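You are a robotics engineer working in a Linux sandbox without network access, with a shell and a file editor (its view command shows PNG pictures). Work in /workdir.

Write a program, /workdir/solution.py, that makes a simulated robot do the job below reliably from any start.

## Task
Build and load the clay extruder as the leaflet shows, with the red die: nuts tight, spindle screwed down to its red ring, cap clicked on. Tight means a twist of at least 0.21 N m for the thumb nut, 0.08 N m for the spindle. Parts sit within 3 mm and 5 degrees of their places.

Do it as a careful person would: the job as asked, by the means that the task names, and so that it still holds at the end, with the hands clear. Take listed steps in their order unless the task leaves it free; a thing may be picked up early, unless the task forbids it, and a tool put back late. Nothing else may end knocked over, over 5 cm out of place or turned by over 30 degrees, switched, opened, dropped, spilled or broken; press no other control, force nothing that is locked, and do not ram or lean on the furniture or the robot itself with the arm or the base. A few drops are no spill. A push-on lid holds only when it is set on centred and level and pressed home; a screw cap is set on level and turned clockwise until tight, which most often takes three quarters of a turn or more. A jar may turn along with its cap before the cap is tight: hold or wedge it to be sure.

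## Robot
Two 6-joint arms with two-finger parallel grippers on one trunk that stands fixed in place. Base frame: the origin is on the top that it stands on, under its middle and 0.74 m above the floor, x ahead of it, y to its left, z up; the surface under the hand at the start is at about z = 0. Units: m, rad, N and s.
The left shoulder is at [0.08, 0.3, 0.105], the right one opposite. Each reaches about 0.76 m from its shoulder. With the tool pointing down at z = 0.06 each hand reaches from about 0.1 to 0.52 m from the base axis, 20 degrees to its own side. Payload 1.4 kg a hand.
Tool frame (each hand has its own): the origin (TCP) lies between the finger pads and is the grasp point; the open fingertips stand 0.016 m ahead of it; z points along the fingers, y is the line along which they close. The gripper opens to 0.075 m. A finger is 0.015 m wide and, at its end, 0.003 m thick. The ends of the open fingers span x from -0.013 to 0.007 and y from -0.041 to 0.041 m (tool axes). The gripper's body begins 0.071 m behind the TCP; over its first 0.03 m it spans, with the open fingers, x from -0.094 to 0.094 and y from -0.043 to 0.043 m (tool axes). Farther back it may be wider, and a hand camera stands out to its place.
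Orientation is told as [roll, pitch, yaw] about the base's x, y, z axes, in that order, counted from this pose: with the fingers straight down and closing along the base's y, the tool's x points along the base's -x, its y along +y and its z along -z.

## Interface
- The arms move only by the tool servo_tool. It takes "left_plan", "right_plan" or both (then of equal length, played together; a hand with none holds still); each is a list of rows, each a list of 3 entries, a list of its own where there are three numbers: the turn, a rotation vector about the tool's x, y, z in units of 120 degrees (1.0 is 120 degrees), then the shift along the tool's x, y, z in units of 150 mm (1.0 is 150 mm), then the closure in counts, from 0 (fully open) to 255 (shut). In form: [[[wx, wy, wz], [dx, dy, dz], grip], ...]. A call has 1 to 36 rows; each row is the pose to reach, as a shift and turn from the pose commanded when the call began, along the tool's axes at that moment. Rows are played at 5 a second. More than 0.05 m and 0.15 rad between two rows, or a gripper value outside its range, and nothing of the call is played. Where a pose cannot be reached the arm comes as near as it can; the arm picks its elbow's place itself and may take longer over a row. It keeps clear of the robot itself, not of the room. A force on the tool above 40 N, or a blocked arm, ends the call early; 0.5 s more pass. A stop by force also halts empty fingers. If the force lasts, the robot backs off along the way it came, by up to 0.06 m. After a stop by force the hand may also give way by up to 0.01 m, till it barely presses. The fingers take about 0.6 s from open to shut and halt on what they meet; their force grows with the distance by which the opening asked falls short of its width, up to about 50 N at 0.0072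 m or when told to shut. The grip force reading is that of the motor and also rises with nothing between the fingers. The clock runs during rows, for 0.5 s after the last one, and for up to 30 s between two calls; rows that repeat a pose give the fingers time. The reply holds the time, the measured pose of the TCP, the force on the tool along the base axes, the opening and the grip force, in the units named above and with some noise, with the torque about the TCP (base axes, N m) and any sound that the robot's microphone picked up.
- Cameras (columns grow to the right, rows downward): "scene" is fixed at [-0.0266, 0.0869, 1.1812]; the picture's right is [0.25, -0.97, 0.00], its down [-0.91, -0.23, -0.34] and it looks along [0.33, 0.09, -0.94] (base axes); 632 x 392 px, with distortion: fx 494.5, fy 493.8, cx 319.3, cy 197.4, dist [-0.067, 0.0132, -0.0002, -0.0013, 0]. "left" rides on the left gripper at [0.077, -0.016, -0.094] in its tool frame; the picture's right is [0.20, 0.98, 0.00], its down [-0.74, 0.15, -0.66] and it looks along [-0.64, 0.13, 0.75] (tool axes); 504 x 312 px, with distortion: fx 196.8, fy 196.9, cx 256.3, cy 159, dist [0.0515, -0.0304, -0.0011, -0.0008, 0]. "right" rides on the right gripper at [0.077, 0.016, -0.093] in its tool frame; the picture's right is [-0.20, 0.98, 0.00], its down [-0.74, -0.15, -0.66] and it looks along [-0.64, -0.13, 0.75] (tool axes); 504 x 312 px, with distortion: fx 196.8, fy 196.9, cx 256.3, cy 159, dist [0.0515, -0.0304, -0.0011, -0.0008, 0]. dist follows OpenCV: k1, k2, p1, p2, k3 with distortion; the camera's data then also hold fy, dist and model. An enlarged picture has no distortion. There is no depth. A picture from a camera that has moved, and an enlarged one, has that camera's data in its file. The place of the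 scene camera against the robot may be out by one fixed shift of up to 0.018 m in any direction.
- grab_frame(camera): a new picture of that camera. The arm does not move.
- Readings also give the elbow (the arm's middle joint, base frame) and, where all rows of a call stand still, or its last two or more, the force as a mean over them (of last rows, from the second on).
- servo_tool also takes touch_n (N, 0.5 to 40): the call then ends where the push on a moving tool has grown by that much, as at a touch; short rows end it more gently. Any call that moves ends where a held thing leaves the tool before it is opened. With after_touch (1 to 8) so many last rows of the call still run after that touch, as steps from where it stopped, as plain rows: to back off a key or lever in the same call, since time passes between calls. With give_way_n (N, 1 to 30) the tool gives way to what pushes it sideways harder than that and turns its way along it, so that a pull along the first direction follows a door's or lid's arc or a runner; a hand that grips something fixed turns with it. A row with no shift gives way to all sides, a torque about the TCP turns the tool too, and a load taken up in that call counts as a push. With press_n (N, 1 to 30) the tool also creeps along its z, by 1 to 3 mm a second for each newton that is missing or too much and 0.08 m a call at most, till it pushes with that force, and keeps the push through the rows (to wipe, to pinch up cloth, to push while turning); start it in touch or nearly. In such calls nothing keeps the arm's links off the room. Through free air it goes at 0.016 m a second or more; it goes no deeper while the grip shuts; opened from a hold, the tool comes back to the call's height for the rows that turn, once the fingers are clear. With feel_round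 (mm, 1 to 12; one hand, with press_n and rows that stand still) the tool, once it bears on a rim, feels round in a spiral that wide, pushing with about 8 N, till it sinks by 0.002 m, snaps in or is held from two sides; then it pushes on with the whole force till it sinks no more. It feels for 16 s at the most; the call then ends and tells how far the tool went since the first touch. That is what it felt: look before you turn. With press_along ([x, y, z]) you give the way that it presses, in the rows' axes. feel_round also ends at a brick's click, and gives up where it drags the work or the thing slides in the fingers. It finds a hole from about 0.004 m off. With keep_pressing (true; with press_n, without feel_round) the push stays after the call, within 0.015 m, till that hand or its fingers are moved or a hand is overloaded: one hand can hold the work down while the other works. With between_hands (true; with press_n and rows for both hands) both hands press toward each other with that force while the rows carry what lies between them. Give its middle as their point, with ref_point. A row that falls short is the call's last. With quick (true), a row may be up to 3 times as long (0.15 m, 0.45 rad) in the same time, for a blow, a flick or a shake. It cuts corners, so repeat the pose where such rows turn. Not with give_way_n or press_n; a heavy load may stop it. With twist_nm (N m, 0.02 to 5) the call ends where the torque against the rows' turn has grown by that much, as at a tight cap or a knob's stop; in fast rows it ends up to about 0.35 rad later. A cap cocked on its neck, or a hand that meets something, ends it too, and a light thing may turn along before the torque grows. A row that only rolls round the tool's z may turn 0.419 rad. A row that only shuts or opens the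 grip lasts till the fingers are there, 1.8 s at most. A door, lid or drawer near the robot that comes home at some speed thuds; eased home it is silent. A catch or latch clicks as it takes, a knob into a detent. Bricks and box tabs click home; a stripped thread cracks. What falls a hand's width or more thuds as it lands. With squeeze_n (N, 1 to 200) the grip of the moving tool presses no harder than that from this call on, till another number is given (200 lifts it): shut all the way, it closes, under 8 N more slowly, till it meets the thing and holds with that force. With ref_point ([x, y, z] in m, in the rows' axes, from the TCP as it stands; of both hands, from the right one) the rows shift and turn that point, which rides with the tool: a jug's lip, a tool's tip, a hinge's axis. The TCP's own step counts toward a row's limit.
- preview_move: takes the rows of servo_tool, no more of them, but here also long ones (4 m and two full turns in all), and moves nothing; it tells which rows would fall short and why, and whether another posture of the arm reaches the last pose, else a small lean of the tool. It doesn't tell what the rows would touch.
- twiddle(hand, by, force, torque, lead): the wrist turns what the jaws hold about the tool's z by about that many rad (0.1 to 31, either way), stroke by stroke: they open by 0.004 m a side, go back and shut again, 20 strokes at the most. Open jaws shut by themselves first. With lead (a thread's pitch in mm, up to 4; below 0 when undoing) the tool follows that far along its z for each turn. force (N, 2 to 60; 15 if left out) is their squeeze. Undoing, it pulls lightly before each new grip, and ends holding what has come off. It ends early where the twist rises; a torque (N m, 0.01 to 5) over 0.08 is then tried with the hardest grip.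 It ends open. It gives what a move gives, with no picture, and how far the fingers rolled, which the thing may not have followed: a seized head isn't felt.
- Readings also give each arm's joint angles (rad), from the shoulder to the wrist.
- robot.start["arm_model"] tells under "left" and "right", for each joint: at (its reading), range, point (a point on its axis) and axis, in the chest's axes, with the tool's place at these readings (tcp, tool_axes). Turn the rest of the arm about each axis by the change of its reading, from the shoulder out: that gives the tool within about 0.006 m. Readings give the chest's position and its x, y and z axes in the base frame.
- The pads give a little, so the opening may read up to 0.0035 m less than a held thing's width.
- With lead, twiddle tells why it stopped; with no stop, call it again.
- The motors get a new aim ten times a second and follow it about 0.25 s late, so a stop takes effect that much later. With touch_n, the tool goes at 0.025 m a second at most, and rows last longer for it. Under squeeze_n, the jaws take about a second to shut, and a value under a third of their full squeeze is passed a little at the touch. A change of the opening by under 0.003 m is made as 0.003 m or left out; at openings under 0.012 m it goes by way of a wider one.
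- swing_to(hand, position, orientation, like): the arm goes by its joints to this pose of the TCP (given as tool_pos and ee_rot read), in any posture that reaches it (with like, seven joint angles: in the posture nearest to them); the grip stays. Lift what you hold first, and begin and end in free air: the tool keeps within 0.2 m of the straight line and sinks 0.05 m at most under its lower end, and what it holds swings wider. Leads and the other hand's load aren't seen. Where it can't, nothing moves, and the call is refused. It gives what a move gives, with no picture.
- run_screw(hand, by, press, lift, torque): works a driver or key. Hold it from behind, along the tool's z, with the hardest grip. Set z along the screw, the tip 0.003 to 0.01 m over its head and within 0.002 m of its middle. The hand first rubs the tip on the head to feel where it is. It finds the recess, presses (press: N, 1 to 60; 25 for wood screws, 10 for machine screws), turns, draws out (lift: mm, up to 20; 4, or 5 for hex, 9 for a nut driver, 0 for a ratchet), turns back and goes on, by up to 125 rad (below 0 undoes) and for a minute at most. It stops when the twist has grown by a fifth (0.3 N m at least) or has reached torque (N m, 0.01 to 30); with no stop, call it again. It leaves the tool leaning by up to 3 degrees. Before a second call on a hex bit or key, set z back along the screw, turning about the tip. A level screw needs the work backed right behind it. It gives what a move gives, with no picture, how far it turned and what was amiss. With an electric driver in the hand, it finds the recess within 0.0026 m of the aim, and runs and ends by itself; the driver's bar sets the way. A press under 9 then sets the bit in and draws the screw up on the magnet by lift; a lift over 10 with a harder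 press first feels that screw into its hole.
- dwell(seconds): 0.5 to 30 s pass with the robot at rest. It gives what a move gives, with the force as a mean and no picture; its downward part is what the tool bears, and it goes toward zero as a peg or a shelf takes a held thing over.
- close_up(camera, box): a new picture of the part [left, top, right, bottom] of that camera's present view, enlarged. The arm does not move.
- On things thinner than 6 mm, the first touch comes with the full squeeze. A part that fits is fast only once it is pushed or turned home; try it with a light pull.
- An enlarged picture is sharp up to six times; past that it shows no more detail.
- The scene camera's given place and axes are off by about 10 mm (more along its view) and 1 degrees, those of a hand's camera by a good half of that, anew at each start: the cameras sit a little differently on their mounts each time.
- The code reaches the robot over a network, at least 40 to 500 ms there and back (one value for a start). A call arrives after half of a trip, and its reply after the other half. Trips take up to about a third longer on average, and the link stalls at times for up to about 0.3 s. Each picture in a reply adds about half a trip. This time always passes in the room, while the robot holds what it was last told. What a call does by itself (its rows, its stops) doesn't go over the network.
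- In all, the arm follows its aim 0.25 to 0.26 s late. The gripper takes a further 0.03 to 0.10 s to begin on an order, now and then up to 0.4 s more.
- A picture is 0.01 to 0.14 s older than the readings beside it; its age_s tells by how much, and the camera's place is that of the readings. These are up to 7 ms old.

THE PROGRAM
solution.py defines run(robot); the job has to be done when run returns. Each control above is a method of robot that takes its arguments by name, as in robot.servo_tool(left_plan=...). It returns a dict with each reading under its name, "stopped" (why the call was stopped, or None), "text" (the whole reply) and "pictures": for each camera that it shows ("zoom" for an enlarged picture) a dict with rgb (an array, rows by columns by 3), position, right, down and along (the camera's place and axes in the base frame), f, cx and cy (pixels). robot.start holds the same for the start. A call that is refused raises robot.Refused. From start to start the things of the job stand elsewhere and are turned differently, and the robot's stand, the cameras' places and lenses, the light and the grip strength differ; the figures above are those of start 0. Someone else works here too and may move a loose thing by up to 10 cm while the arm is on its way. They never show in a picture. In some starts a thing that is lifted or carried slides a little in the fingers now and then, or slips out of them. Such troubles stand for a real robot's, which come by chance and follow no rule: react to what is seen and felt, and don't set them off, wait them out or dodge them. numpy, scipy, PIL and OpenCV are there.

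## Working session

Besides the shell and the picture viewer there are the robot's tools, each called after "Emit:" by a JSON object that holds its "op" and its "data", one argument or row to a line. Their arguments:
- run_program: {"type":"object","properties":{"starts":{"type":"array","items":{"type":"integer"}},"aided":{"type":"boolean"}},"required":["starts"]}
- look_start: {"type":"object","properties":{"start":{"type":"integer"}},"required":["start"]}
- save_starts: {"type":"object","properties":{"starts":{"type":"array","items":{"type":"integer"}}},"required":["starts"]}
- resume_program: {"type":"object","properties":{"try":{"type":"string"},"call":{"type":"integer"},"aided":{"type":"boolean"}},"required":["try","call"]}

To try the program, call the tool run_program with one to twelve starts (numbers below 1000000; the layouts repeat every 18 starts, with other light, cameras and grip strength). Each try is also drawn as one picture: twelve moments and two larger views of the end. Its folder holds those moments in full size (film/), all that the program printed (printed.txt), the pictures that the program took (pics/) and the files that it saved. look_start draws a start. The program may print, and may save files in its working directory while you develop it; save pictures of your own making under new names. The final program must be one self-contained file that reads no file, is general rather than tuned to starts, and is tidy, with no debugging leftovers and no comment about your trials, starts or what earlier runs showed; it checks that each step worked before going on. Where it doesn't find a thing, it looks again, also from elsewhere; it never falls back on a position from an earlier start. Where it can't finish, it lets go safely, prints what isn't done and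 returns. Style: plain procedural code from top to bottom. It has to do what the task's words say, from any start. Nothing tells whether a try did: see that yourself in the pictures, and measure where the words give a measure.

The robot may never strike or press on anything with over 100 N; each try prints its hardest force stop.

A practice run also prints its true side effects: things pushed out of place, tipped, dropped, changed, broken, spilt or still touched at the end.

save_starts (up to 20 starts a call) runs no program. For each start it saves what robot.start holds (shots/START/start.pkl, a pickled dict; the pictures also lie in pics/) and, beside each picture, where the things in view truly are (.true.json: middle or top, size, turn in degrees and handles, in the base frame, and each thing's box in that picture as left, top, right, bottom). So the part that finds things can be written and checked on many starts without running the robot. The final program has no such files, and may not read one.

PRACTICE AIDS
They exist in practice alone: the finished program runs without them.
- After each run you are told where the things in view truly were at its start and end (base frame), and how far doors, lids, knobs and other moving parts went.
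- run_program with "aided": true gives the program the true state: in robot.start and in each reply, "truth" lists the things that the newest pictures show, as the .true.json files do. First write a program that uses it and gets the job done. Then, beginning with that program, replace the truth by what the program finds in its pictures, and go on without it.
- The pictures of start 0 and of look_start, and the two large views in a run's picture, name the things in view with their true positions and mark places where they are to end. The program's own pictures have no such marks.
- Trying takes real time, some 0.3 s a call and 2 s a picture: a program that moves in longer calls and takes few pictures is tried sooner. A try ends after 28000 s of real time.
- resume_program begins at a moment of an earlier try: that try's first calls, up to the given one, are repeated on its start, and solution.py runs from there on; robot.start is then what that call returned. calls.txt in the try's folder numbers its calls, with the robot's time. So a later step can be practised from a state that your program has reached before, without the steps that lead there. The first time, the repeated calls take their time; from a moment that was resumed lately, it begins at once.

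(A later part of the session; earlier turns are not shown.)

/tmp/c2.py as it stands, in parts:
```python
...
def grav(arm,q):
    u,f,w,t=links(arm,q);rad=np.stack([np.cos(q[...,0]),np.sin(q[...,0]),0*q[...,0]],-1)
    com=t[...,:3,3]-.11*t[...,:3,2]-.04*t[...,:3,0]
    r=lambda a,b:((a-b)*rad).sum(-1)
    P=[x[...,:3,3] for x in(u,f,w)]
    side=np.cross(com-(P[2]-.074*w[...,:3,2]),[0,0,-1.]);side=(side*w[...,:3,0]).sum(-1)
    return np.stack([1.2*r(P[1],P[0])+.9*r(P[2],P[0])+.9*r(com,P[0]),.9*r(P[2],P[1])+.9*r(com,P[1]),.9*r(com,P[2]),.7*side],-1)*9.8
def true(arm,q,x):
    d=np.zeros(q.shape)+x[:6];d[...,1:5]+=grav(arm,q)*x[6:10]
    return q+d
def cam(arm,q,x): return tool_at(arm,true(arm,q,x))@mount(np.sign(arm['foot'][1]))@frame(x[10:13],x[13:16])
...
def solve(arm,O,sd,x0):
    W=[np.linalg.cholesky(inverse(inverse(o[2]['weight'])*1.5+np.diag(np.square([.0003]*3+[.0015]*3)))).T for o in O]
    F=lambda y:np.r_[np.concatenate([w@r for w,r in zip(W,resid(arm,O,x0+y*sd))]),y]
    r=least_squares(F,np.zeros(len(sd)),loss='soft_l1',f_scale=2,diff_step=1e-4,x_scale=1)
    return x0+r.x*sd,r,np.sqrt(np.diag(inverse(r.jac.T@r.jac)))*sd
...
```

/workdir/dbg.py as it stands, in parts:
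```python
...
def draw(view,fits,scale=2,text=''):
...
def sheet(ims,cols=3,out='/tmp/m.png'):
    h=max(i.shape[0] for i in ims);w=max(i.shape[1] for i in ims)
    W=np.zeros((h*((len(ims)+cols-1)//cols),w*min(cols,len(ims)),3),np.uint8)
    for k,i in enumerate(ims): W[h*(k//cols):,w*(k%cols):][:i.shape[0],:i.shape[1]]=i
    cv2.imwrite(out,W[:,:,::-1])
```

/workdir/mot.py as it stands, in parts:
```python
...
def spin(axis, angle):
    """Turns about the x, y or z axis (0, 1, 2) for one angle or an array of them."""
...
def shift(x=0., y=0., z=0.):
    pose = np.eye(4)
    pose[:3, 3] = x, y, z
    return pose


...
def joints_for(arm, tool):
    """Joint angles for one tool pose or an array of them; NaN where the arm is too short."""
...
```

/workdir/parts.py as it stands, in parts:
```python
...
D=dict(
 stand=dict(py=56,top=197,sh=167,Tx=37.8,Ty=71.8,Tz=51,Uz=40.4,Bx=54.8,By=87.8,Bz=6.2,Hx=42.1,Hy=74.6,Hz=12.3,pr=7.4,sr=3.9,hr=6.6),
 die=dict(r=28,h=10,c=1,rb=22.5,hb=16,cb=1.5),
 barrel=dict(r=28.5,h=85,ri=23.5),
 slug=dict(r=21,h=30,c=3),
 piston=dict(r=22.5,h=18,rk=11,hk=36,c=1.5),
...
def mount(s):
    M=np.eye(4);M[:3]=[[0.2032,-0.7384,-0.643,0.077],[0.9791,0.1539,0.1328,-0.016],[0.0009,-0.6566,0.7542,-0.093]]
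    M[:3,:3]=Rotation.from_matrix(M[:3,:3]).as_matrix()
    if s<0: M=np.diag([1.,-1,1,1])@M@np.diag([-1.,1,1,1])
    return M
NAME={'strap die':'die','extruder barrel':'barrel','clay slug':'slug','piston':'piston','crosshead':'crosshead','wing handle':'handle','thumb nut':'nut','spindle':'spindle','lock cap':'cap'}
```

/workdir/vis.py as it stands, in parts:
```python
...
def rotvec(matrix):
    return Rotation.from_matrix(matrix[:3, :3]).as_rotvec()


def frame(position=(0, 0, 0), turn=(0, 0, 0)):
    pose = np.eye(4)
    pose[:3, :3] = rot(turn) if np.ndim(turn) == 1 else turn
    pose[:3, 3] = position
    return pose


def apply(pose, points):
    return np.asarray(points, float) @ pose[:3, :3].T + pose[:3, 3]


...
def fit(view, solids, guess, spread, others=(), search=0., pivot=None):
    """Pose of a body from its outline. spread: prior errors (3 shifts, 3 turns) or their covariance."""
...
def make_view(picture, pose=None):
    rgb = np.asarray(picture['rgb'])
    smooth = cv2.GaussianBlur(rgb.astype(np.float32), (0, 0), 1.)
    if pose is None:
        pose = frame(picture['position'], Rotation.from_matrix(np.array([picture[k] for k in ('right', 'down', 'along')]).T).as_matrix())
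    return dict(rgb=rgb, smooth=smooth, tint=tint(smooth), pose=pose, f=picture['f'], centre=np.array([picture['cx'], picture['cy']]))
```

```bash
cd /workdir; cat > /tmp/c3.py <<'E'
import sys;sys.path.insert(0,'/tmp')
from c2 import *
out=pickle.load(open('/tmp/O.pkl','rb'));X=pickle.load(open('/tmp/X.pkl','rb'))
np.set_printoptions(precision=1,suppress=True,linewidth=190)
for s in (2,12):
    L=pickle.load(open(f'runs/014_start{s}/log.pkl','rb'));sd=np.sign(L['S'][1]);arm=dict(foot=np.array([.06,.3*sd,.105]));x=X[s]
    Z=[l for l in L['log'] if l[0]=='stand']
    for (q,C0,f),l in zip(out[s],Z):
        if f['score']<.6: continue
        T=frame([x[16],x[17],x[19]],[0,0,x[18]]);C=T@inverse(f['pose'])@C0
        qq=joints_for(arm,C@inverse(mount(sd)@frame(x[10:13],x[13:16])))
        E=inverse(C0)@make_view(l[3])['pose']
        print(np.round(q*57.3),'res',(qq-true(arm,q,x))*1e3,'pic',E[:3,3]*1e3,rotvec(E)*1e3,f['score'].round(2))
E
python3 /tmp/c3.py
```

```text
[-74.   5.  94.  79.  48.  92.] res [-16.    5.    2.6   8.2  11.   21.4] pic [ 0.4 -0.2  3.1] [ 0.2  1.1 -1.7] 0.73
[ -61.  -47.  120.   76.   46. -107.] res [-9.7 -7.9  9.2 -8.  11.4 -4.4] pic [-0.4 -1.3  2.7] [-0.9  2.3  1.9] 0.81
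[-61. -47. 119.  71.  40. 105.] res [-36.    4.4   4.2   5.8  30.4  21.5] pic [0.1 0.  3.5] [-1.1  0.9  0.1] 0.7
[ -49.  -18.   81.   79.   48. -101.] res [-15.   -5.   11.8  -3.1  11.5   2. ] pic [ 0.1 -1.4  2.6] [-0.2  1.5  1.1] 0.91
[-46. -31.  77.  80.  37. 107.] res [-68.7   1.6  -2.6  18.2  59.9  33.6] pic [-0.4  0.3  3.3] [ 1.   0.6 -0.9] 0.89
[-36. -34. 122.  68.  49. -61.] res [-10.  -12.8  14.8  -2.    6.6   2.1] pic [ 0.3 -1.2  2.9] [-0.7  0.8  0.3] 0.69
[-24. -58. 111.  58.   6.  85.] res [-0.6 -9.4 10.1 -6.5  7.3 -0.7] pic [-0.2  0.4  3.2] [-0.6  0.3 -1.1] 0.76
[-23. -30.  71.  79.  -3.  66.] res [-29.6 -10.8  10.7  -4.3  31.8  13.8] pic [0.6 0.4 3.6] [-0.   0.   1.2] 0.87
[-20. -16.  88.  80.  27. -78.] res [ -2.6 -12.4  15.8  -7.6  -1.8   0.2] pic [ 0.4 -1.3  2.2] [-0.3  1.6  0.1] 0.85
[-20. -30. 102.  79.   4. 101.] res [-22.1   1.2   3.4  -0.7  20.4  18.5] pic [-0.5 -0.1  3.3] [0.6 1.1 0.6] 0.82
[ -6.  -8.  63.  77.   1. 105.] res [-6.7 -3.4  4.2 -1.3  8.9  1.9] pic [-0.4 -0.5  2.7] [ 1.1 -0.1 -0.3] 0.75
[ -5. -39. 100.  66.  23. -93.] res [  0.1 -22.3  14.9  -5.3  -4.5  -2.8] pic [ 0.6 -1.4  2.4] [-0.2  3.5  0.8] 0.79
[  1. -52. 123.  55.   4. 107.] res [-11.1  -5.2   5.3  -1.5  12.7   8.5] pic [-0.6 -0.3  3.1] [ 1.2  1.2 -0.2] 0.83
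[ 15. -35. 100.  69. -38.  52.] res [-3.8 -4.8  7.4 -4.4  6.4  5.7] pic [0.1 0.5 2.9] [ 0.1 -0.2  0.1] 0.8
[ 23.  -8.  93.  66. -20. 105.] res [-1.2 -8.3  9.8 -6.4 -0.5 -0.7] pic [-1.1 -0.3  2.5] [1.2 0.8 0.2] 0.71
[  32.  -11.   65.   82.  -19. -101.] res [ 35.8  -8.8  15.1  -1.7 -35.8 -18.9] pic [ 0.6 -0.9  2.4] [0.3 0.9 1. ] 0.86
[ 35. -39. 106.  74. -12. -86.] res [ 55.  -11.9  19.   -1.5 -43.9 -29. ] pic [ 0.8 -0.9  2.8] [-0.1  2.6 -1. ] 0.8
[ 39. -45. 110.  67. -18. 107.] res [-1.7 -3.7  5.7 -3.7  1.1  4.7] pic [-0.8 -0.8  3. ] [ 0.5  1.9 -0.2] 0.88
[ 40.  -9. 107.  59. -49.  72.] res [  5.4 -10.9   9.   -4.9  -2.6   2.1] pic [-0.6 -0.1  2.7] [ 1.7 -0.4  1.3] 0.73
[ 43.  -2.  68.  74. -44.  89.] res [ 8.  -8.  10.6 -4.5 -8.4 -2.7] pic [-0.8 -0.1  3.3] [ 0.4  1.5 -0.3] 0.9
[ 59. -23. 115.  74. -51. 108.] res [ 13.2   9.6  -0.3   6.6 -12.5 -15.2] pic [-1.3 -0.9  2.3] [ 1.1  2.5 -0.7] 0.84
[  66.  -14.  103.   73.  -43. -102.] res [ 34.   -2.5  16.1   3.5 -26.6 -25.3] pic [ 1.1 -1.1  2.6] [-1.8  1.7  0.7] 0.76
[  67.  -53.  129.   54.  -48. -104.] res [ 60.6  -2.7  17.2   5.5 -56.1 -28.7] pic [ 0.5 -1.2  2.3] [0.6 1.6 0.5] 0.77
[-63. -41. 132.  67.  48.  99.] res [-22.2  11.2  -1.5  17.7   9.   22.1] pic [ 0.4 -0.3 -0.8] [ 0.1  1.  -1.1] 0.72
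[ -59.  -10.  121.   81.   50. -105.] res [-5.1 13.8 -4.2  3.   3.  16.2] pic [-0.   0.2 -0.5] [ 0.7 -0.1 -1.2] 0.82
[-43. -43.  94.  78.  20.  86.] res [-92.4   2.6   0.9  20.2  79.   57.1] pic [ 0.2 -0.4 -0.8] [-1.2  2.2 -2.1] 0.76
[ -38.  -54.  105.   67.   36. -105.] res [-61.6   1.2  -0.8  18.   55.4  29.2] pic [-0.5  0.4 -0.7] [-0.1 -1.4 -1.1] 0.91
[-29.   7.  59.  80.  48. -89.] res [-1.1 -8.4 10.6 -6.3 -0.8 -2.5] pic [-0.7 -0.1 -0.9] [ 0.9 -0.2 -3. ] 0.88
[-25. -47. 137.  37.  46. -81.] res [ 0.4  4.6  0.5 -2.1 -1.9 -8. ] pic [-0.5  0.2 -0.6] [ 0.5 -2.4 -1.8] 0.79
[-20. -14.  75.  75.  14.  98.] res [-19.5  -3.6  12.3  -5.3  20.5   8.6] pic [ 0.6 -0.2 -1. ] [ 0.2 -0.2 -0.8] 0.82
[-14. -14.  95.  58.  45. -75.] res [-0.1 -6.6  7.  -5.4 -4.  -4.7] pic [-0.3  0.3 -0.6] [ 0.6 -2.1 -0.6] 0.83
[-11. -42.  91.  82.  16. -98.] res [-2.1 -7.9  7.3 -3.8  4.7  3.8] pic [-0.7  0.1 -0.5] [ 0.  -0.9 -2.8] 0.88
[ -6. -56. 125.  52.   3.  79.] res [-32.6 -10.4   5.4  -2.3  31.8  11.6] pic [ 0.5  0.  -1.3] [-0.6 -2.1 -3. ] 0.73
[ -7. -34. 116.  64.  32. -65.] res [ 2.6 -0.6  2.4 -4.  -7.4 -5.3] pic [-0.7  0.1 -1.1] [-0.7  1.1 -1. ] 0.82
[  6. -34.  92.  81.  -2.  74.] res [-1.  -8.8 13.4 -5.6  3.   2.9] pic [ 0.2 -0.3 -0.6] [ 0.7  0.7 -0.6] 0.88
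[ 16. -50. 120.  56.   3. -96.] res [ 23.5  -4.4   2.3  -2.6 -23.4 -10.8] pic [-0.4 -0.1 -0.7] [ 1.1 -0.5 -1.8] 0.83
[ 22.  -5.  82.  78.  -0. -79.] res [ 11.1  -7.5  10.1  -7.3 -14.2  -9.2] pic [-0.7 -0.4 -0.4] [-0.6 -0.2 -1.6] 0.85
[ 23. -41.  94.  70.  10. -60.] res [ 11.2 -13.3   6.1  -0.6 -12.2  -8. ] pic [-0.5 -0.2 -1.1] [ 1.6 -0.6 -0.5] 0.82
[ 30.   4.  75.  83. -22.  66.] res [  1.5 -13.4  20.2 -12.6  -1.8  -1.7] pic [ 0.4 -0.5 -0.8] [1.1 0.3 0.3] 0.82
[ 32. -36.  88.  67. -25. 107.] res [ 24.2 -12.2   5.3   2.8 -23.6  -7.5] pic [ 0.5  0.1 -0.9] [ 0.8  1.2 -0.4] 0.84
[  42.  -33.  113.   59.  -19. -101.] res [ 29.7   0.1   5.3   0.4 -25.4 -15.1] pic [-0.6  0.1 -0.9] [ 0.8 -1.7 -0.8] 0.78
[  46.  -34.   84.   78.  -27. -104.] res [ 53.    0.3   2.6  10.2 -47.9 -28.6] pic [-0.4  0.2 -0.7] [-1.1 -0.2 -1.4] 0.9
[ 51. -43. 131.  51. -43.  94.] res [10.2 -5.5  6.7 -4.8 -6.5  2.3] pic [ 0.4  0.2 -1.1] [-1.7 -2.8 -0.5] 0.81
[ 55.   6.  57.  81. -32. -89.] res [ 21.2  -0.3   4.6   2.2 -22.2 -11.8] pic [-0.6 -0.1 -0.6] [ 0.5 -1.  -2. ] 0.93
[ 64.  -1.  92.  70. -50.  95.] res [ 6.1 -5.5 12.8 -6.5 -9.8 -4.4] pic [ 0.5  0.1 -0.4] [ 0.1  1.1 -0.7] 0.77
[ 72. -38.  88.  79. -38. 101.] res [ 50.6  -2.3   5.9  14.4 -43.1 -29.2] pic [ 0.4  0.2 -0.4] [-0.5  0.3 -0.6] 0.91
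[ 74. -52. 114.  66. -35. -98.] res [ 148.7   11.1    9.1   42.4 -128.3  -97.9] pic [-0.5 -0.  -0.4] [-0.4 -3.2 -1.5] 0.8
```

```bash
cd /workdir; cat > /tmp/c4.py <<'E'
import sys;sys.path.insert(0,'/tmp')
from c2 import *
out=pickle.load(open('/tmp/O.pkl','rb'))
np.set_printoptions(precision=1,suppress=True,linewidth=190)
GR=dict(off=np.r_[1e-9,[.04]*4,1e-9],cam=[.012]*3+[.04]*3,S=[.03,.03,.06],grav=[.01]*4,gain=[.03]*6,sin=[.02]*12,sin2=[.02]*12,base=[.005,.02,.02],geo=[.005]*9,tilt=[.01]*7,scale=[.02],back=[.005]*6,gsign=[.01]*4)
def cam2(arm,q,dq,p):
    g=lambda k:p.get(k,np.zeros(len(GR[k])))
    t=q+g('off')+g('gain')*q+np.sin(q)*g('sin')[:6]+np.cos(q)*g('sin')[6:]+np.sin(2*q)*g('sin2')[:6]+np.cos(2*q)*g('sin2')[6:]+g('back')*dq
    t[:,1:5]+=grav(arm,q)*g('grav')+np.tanh(grav(arm,q)/.1)*g('gsign');t=t.T;e=g('geo');b=g('base');a=g('tilt')
    T=shift(*arm['foot'])@frame([0,0,b[0]],[b[1],b[2],0])@spin(2,t[0])@frame([.02+e[0],e[1],0],[a[0],0,0])@spin(1,t[1])@frame([0,0,UPPER_ARM+e[2]],[a[1],0,a[2]])@spin(1,t[2]-np.pi/2)@frame([.245+e[3],0,.06],[a[3],0,a[4]])@spin(1,t[3]-np.pi/2)@frame([0,0,-WRIST+e[4]],[0,0,a[5]])@spin(0,t[4])@frame([e[5],e[6],0],[0,a[6],0])@spin(2,t[5])@shift(*HAND)@DOWNWARD
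    return T@mount(np.sign(arm['foot'][1]))@frame(g('cam')[:3],g('cam')[3:])
def run(s,groups,show=False):
    y=.3 if s in(2,7) else -.2;arm=dict(foot=np.array([.06,.3*np.sign(y),.105]))
    O=[o for o in out[s] if o[2]['score']>.6];Q=np.array([o[0] for o in O])
    sd=np.concatenate([GR[k] for k in groups]);cut=np.cumsum([len(GR[k]) for k in groups])[:-1]
    W=[np.linalg.cholesky(inverse(inverse(o[2]['weight'])*1.5+np.diag(np.square([.0003]*3+[.0015]*3)))).T for o in O]
    def res(v):
        p=dict(zip(groups,np.split(v*sd,cut)));C=cam2(arm,Q,0,p);T=frame([.35+p['S'][0],y+p['S'][1],0],[0,0,p['S'][2]]);R=[]
        for (q,C0,f),c in zip(O,C):
            P=C0@inverse(c)@T;g=f['pose']
            R.append(np.r_[apply(P,PIV)-apply(g,PIV)-p.get('scale',[0])[0]*(apply(g,PIV)-C0[:3,3]),rotvec(P@inverse(g))])
        return np.array(R)
    F=lambda v:np.r_[np.concatenate([w@r for w,r in zip(W,res(v))]),v]
    v=np.zeros(len(sd))
    for it in range(4):
        r=F(v);J=np.array([(F(v+d)-r)/1e-3 for d in np.eye(len(sd))*1e-3]).T;w=1/np.sqrt(1+(r/3)**2)
        v=v-np.linalg.solve(J.T@(w[:,None]*J),J.T@(w*r))
    print(s,groups[3:],'chi2 %.0f'%(F(v)**2).sum(),np.median(abs(res(v)),0)*1.48e3,{k:(x*1e3).round(1).tolist() for k,x in zip(groups,np.split(v*sd,cut)) if show})
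if __name__=='__main__':
  for s in(12,7):
    for ex in([],['grav'],['gain'],['sin'],['sin2'],['base'],['geo'],['tilt'],['gsign'],['grav','sin'],['grav','geo'],['grav','base']): run(s,['off','cam','S']+ex)
E
python3 /tmp/c4.py
```

```text
12 [] chi2 456 [0.8 1.  1.7 5.2 8.6 3.5] {}
12 ['grav'] chi2 360 [0.7 0.8 0.8 6.2 8.8 3.9] {}
12 ['gain'] chi2 360 [0.8 0.8 1.5 5.4 8.  3.6] {}
12 ['sin'] chi2 330 [0.7 0.9 1.4 3.8 6.7 2.6] {}
12 ['sin2'] chi2 329 [0.7 0.8 1.3 4.4 6.3 2.8] {}
12 ['base'] chi2 373 [0.6 1.  1.8 3.  6.5 2.4] {}
12 ['geo'] chi2 326 [0.8 0.7 1.1 4.9 8.8 3.6] {}
12 ['tilt'] chi2 359 [0.8 0.7 1.7 4.8 6.1 3.1] {}
12 ['gsign'] chi2 348 [ 0.7  0.7  1.   6.5 10.   4.5] {}
12 ['grav', 'sin'] chi2 262 [0.6 0.8 0.7 5.1 7.1 3.8] {}
12 ['grav', 'geo'] chi2 284 [0.8 0.7 0.9 6.  6.6 3.9] {}
12 ['grav', 'base'] chi2 211 [0.4 0.6 0.7 2.8 2.2 2.2] {}
7 [] chi2 480 [0.8 1.2 1.5 4.3 5.1 4. ] {}
7 ['grav'] chi2 333 [0.5 1.  1.2 3.8 6.5 4.3] {}
7 ['gain'] chi2 423 [0.7 1.1 1.1 2.9 6.  3.7] {}
7 ['sin'] chi2 373 [0.8 0.9 0.8 2.9 6.7 3.2] {}
7 ['sin2'] chi2 370 [0.8 0.9 0.8 3.7 6.8 2.4] {}
7 ['base'] chi2 303 [0.4 0.8 1.2 2.6 3.6 2.5] {}
7 ['geo'] chi2 370 [1.1 1.2 1.  3.9 4.3 3.8] {}
7 ['tilt'] chi2 409 [1.3 1.  1.3 4.6 5.6 2.8] {}
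7 ['gsign'] chi2 445 [0.7 1.1 1.  3.7 6.7 3.9] {}
7 ['grav', 'sin'] chi2 251 [0.3 0.5 1.3 3.7 6.3 3.9] {}
7 ['grav', 'geo'] chi2 287 [0.7 0.8 1.1 3.7 5.5 3.6] {}
7 ['grav', 'base'] chi2 215 [0.5 0.8 0.9 1.7 2.8 1.8] {}
```

```bash
cd /workdir; cat > /tmp/c5.py <<'E'
import sys;sys.path.insert(0,'/tmp')
from c4 import *
for s in(2,7,9,12):
    run(s,['off','cam','S','grav','base'],True)
    for ex in(['sin'],['geo'],['tilt'],['gain'],['scale'],['gsign']): run(s,['off','cam','S','grav','base']+ex)
E
python3 /tmp/c5.py
```

```text
2 ['grav', 'base'] chi2 356 [0.8 1.  1.3 4.4 4.1 2.9] {'off': [-0.0, 7.3, -24.6, -14.9, 12.0, 0.0], 'cam': [-3.5, 2.6, -12.0, 7.4, -1.0, 7.0], 'S': [17.1, 2.7, 7.5], 'grav': [3.2, 2.8, 6.5, 36.8], 'base': [-0.6, -0.3, -19.9]}
2 ['grav', 'base', 'sin'] chi2 283 [0.9 0.8 1.  3.5 4.7 2.6] {}
2 ['grav', 'base', 'geo'] chi2 338 [0.7 0.8 0.9 4.6 3.5 2.8] {}
2 ['grav', 'base', 'tilt'] chi2 313 [0.5 0.9 0.9 5.3 3.9 2.6] {}
2 ['grav', 'base', 'gain'] chi2 308 [0.9 0.8 1.  3.9 4.2 2.8] {}
2 ['grav', 'base', 'scale'] chi2 348 [0.7 1.1 1.2 4.4 3.7 3. ] {}
2 ['grav', 'base', 'gsign'] chi2 318 [0.7 0.9 0.9 3.  3.5 3.1] {}
7 ['grav', 'base'] chi2 215 [0.5 0.8 0.9 1.7 2.8 1.8] {'off': [-0.0, 3.9, -14.1, 77.8, 11.6, 0.0], 'cam': [-9.1, -1.7, -8.8, 10.6, 28.8, -17.9], 'S': [-2.5, 0.7, 7.3], 'grav': [1.8, -0.3, 1.8, 19.5], 'base': [-5.7, -2.1, -11.2]}
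7 ['grav', 'base', 'sin'] chi2 158 [0.4 0.6 0.8 2.4 3.4 2.1] {}
7 ['grav', 'base', 'geo'] chi2 194 [0.5 0.8 1.  1.9 2.9 2. ] {}
7 ['grav', 'base', 'tilt'] chi2 169 [0.6 0.7 0.9 2.4 2.6 1.9] {}
7 ['grav', 'base', 'gain'] chi2 199 [0.5 0.9 0.8 2.4 2.8 2.6] {}
7 ['grav', 'base', 'scale'] chi2 211 [0.4 0.8 0.9 1.8 2.8 1.8] {}
7 ['grav', 'base', 'gsign'] chi2 183 [0.3 0.8 0.8 1.9 2.2 2.5] {}
9 ['grav', 'base'] chi2 323 [0.6 0.7 1.2 3.2 3.5 2.1] {'off': [0.0, 4.3, -6.1, 57.4, -23.9, -0.0], 'cam': [4.5, 3.0, 7.9, 2.2, -9.2, 14.0], 'S': [-3.4, -1.6, -2.2], 'grav': [1.3, 2.4, 7.9, 16.4], 'base': [-1.4, -0.4, -13.1]}
9 ['grav', 'base', 'sin'] chi2 213 [0.5 0.6 1.  2.5 2.5 2.6] {}
9 ['grav', 'base', 'geo'] chi2 294 [0.7 0.8 1.  3.7 3.7 2.1] {}
9 ['grav', 'base', 'tilt'] chi2 283 [0.6 0.7 1.1 3.7 2.9 1.7] {}
9 ['grav', 'base', 'gain'] chi2 296 [0.6 0.7 1.1 3.1 3.  2.1] {}
9 ['grav', 'base', 'scale'] chi2 322 [0.6 0.7 1.1 3.2 3.4 2.1] {}
9 ['grav', 'base', 'gsign'] chi2 275 [0.6 0.6 1.2 3.1 3.3 2.4] {}
12 ['grav', 'base'] chi2 211 [0.4 0.6 0.7 2.8 2.2 2.2] {'off': [-0.0, -7.5, -3.1, 7.9, 35.9, 0.0], 'cam': [-3.1, -4.2, -6.1, -7.2, -2.0, -0.9], 'S': [4.0, 5.6, 16.2], 'grav': [1.9, 2.9, 5.9, 22.1], 'base': [-2.3, 0.5, -13.7]}
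12 ['grav', 'base', 'sin'] chi2 153 [0.4 0.7 0.7 3.1 2.3 1.8] {}
12 ['grav', 'base', 'geo'] chi2 181 [0.6 0.6 0.9 2.8 2.  2. ] {}
12 ['grav', 'base', 'tilt'] chi2 183 [0.6 0.7 0.7 2.7 1.9 2.8] {}
12 ['grav', 'base', 'gain'] chi2 186 [0.5 0.6 0.7 2.6 2.4 1.9] {}
12 ['grav', 'base', 'scale'] chi2 211 [0.4 0.6 0.7 2.7 2.1 2.2] {}
12 ['grav', 'base', 'gsign'] chi2 180 [0.5 0.6 0.6 3.3 2.  1.7] {}
```

```bash
cd /workdir; cat > /tmp/p1.py <<'E'
import sys;sys.path.insert(0,'/tmp')
from c2 import *
import parts
X=pickle.load(open('/tmp/X.pkl','rb'))
def tpose(t):
    k=NAME[t['name']];c=t['centre'];yaw=np.radians(t['yaw'])
    if k=='spindle': return shift(*c)@spin(2,yaw)@spin(0,np.radians(t['tilt']))@shift(z=-.0505)
    return shift(c[0],c[1],0)@spin(2,yaw)
if __name__=='__main__':
  ims={}
  for s in (2,7,9,12):
    L=pickle.load(open(f'runs/014_start{s}/log.pkl','rb'));sd=np.sign(L['S'][1]);arm=dict(foot=np.array([.06,.3*sd,.105]))
    for t,q,r,z in L['log']:
        if not isinstance(t,dict) or t['name'] not in NAME: continue
        k=NAME[t['name']];v=make_view(z,cam(arm,q,X[s]));Sd=getattr(parts,k)(D[k])
        best=None
        for T in ([tpose(t)] if k!='spindle' else [shift(*t['centre'])@spin(2,a)@spin(0,np.radians(t['tilt']))@shift(z=-.0505) for a in np.arange(24)*np.pi/12]):
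            f=fit(v,Sd,T,[.01,.01,.003,.01,.01,.06 if k!='spindle' else .2],search=.025)
            if best is None or f['count']>best['count']: best=f;T0=T
        f=fit(v,Sd,best['pose'],[.01,.01,.01,.01,.01,.06],search=.004)
        if k=='spindle': print(t['yaw'],np.degrees(np.arctan2(f['pose'][1,2],f['pose'][0,2])))
        ims.setdefault(k,[]).append(draw(v,[f],.62))
  sheet([i for k in ims for i in (ims[k][::max(1,len(ims[k])//6)]*2)[:6]],6)
E
python3 /tmp/p1.py
```

```text
49.0 -129.76284065213284
5.0 -170.31552654641686
5.0 -174.56513976565776
82.0 -22.434336542213416
-112.0 -90.0
```

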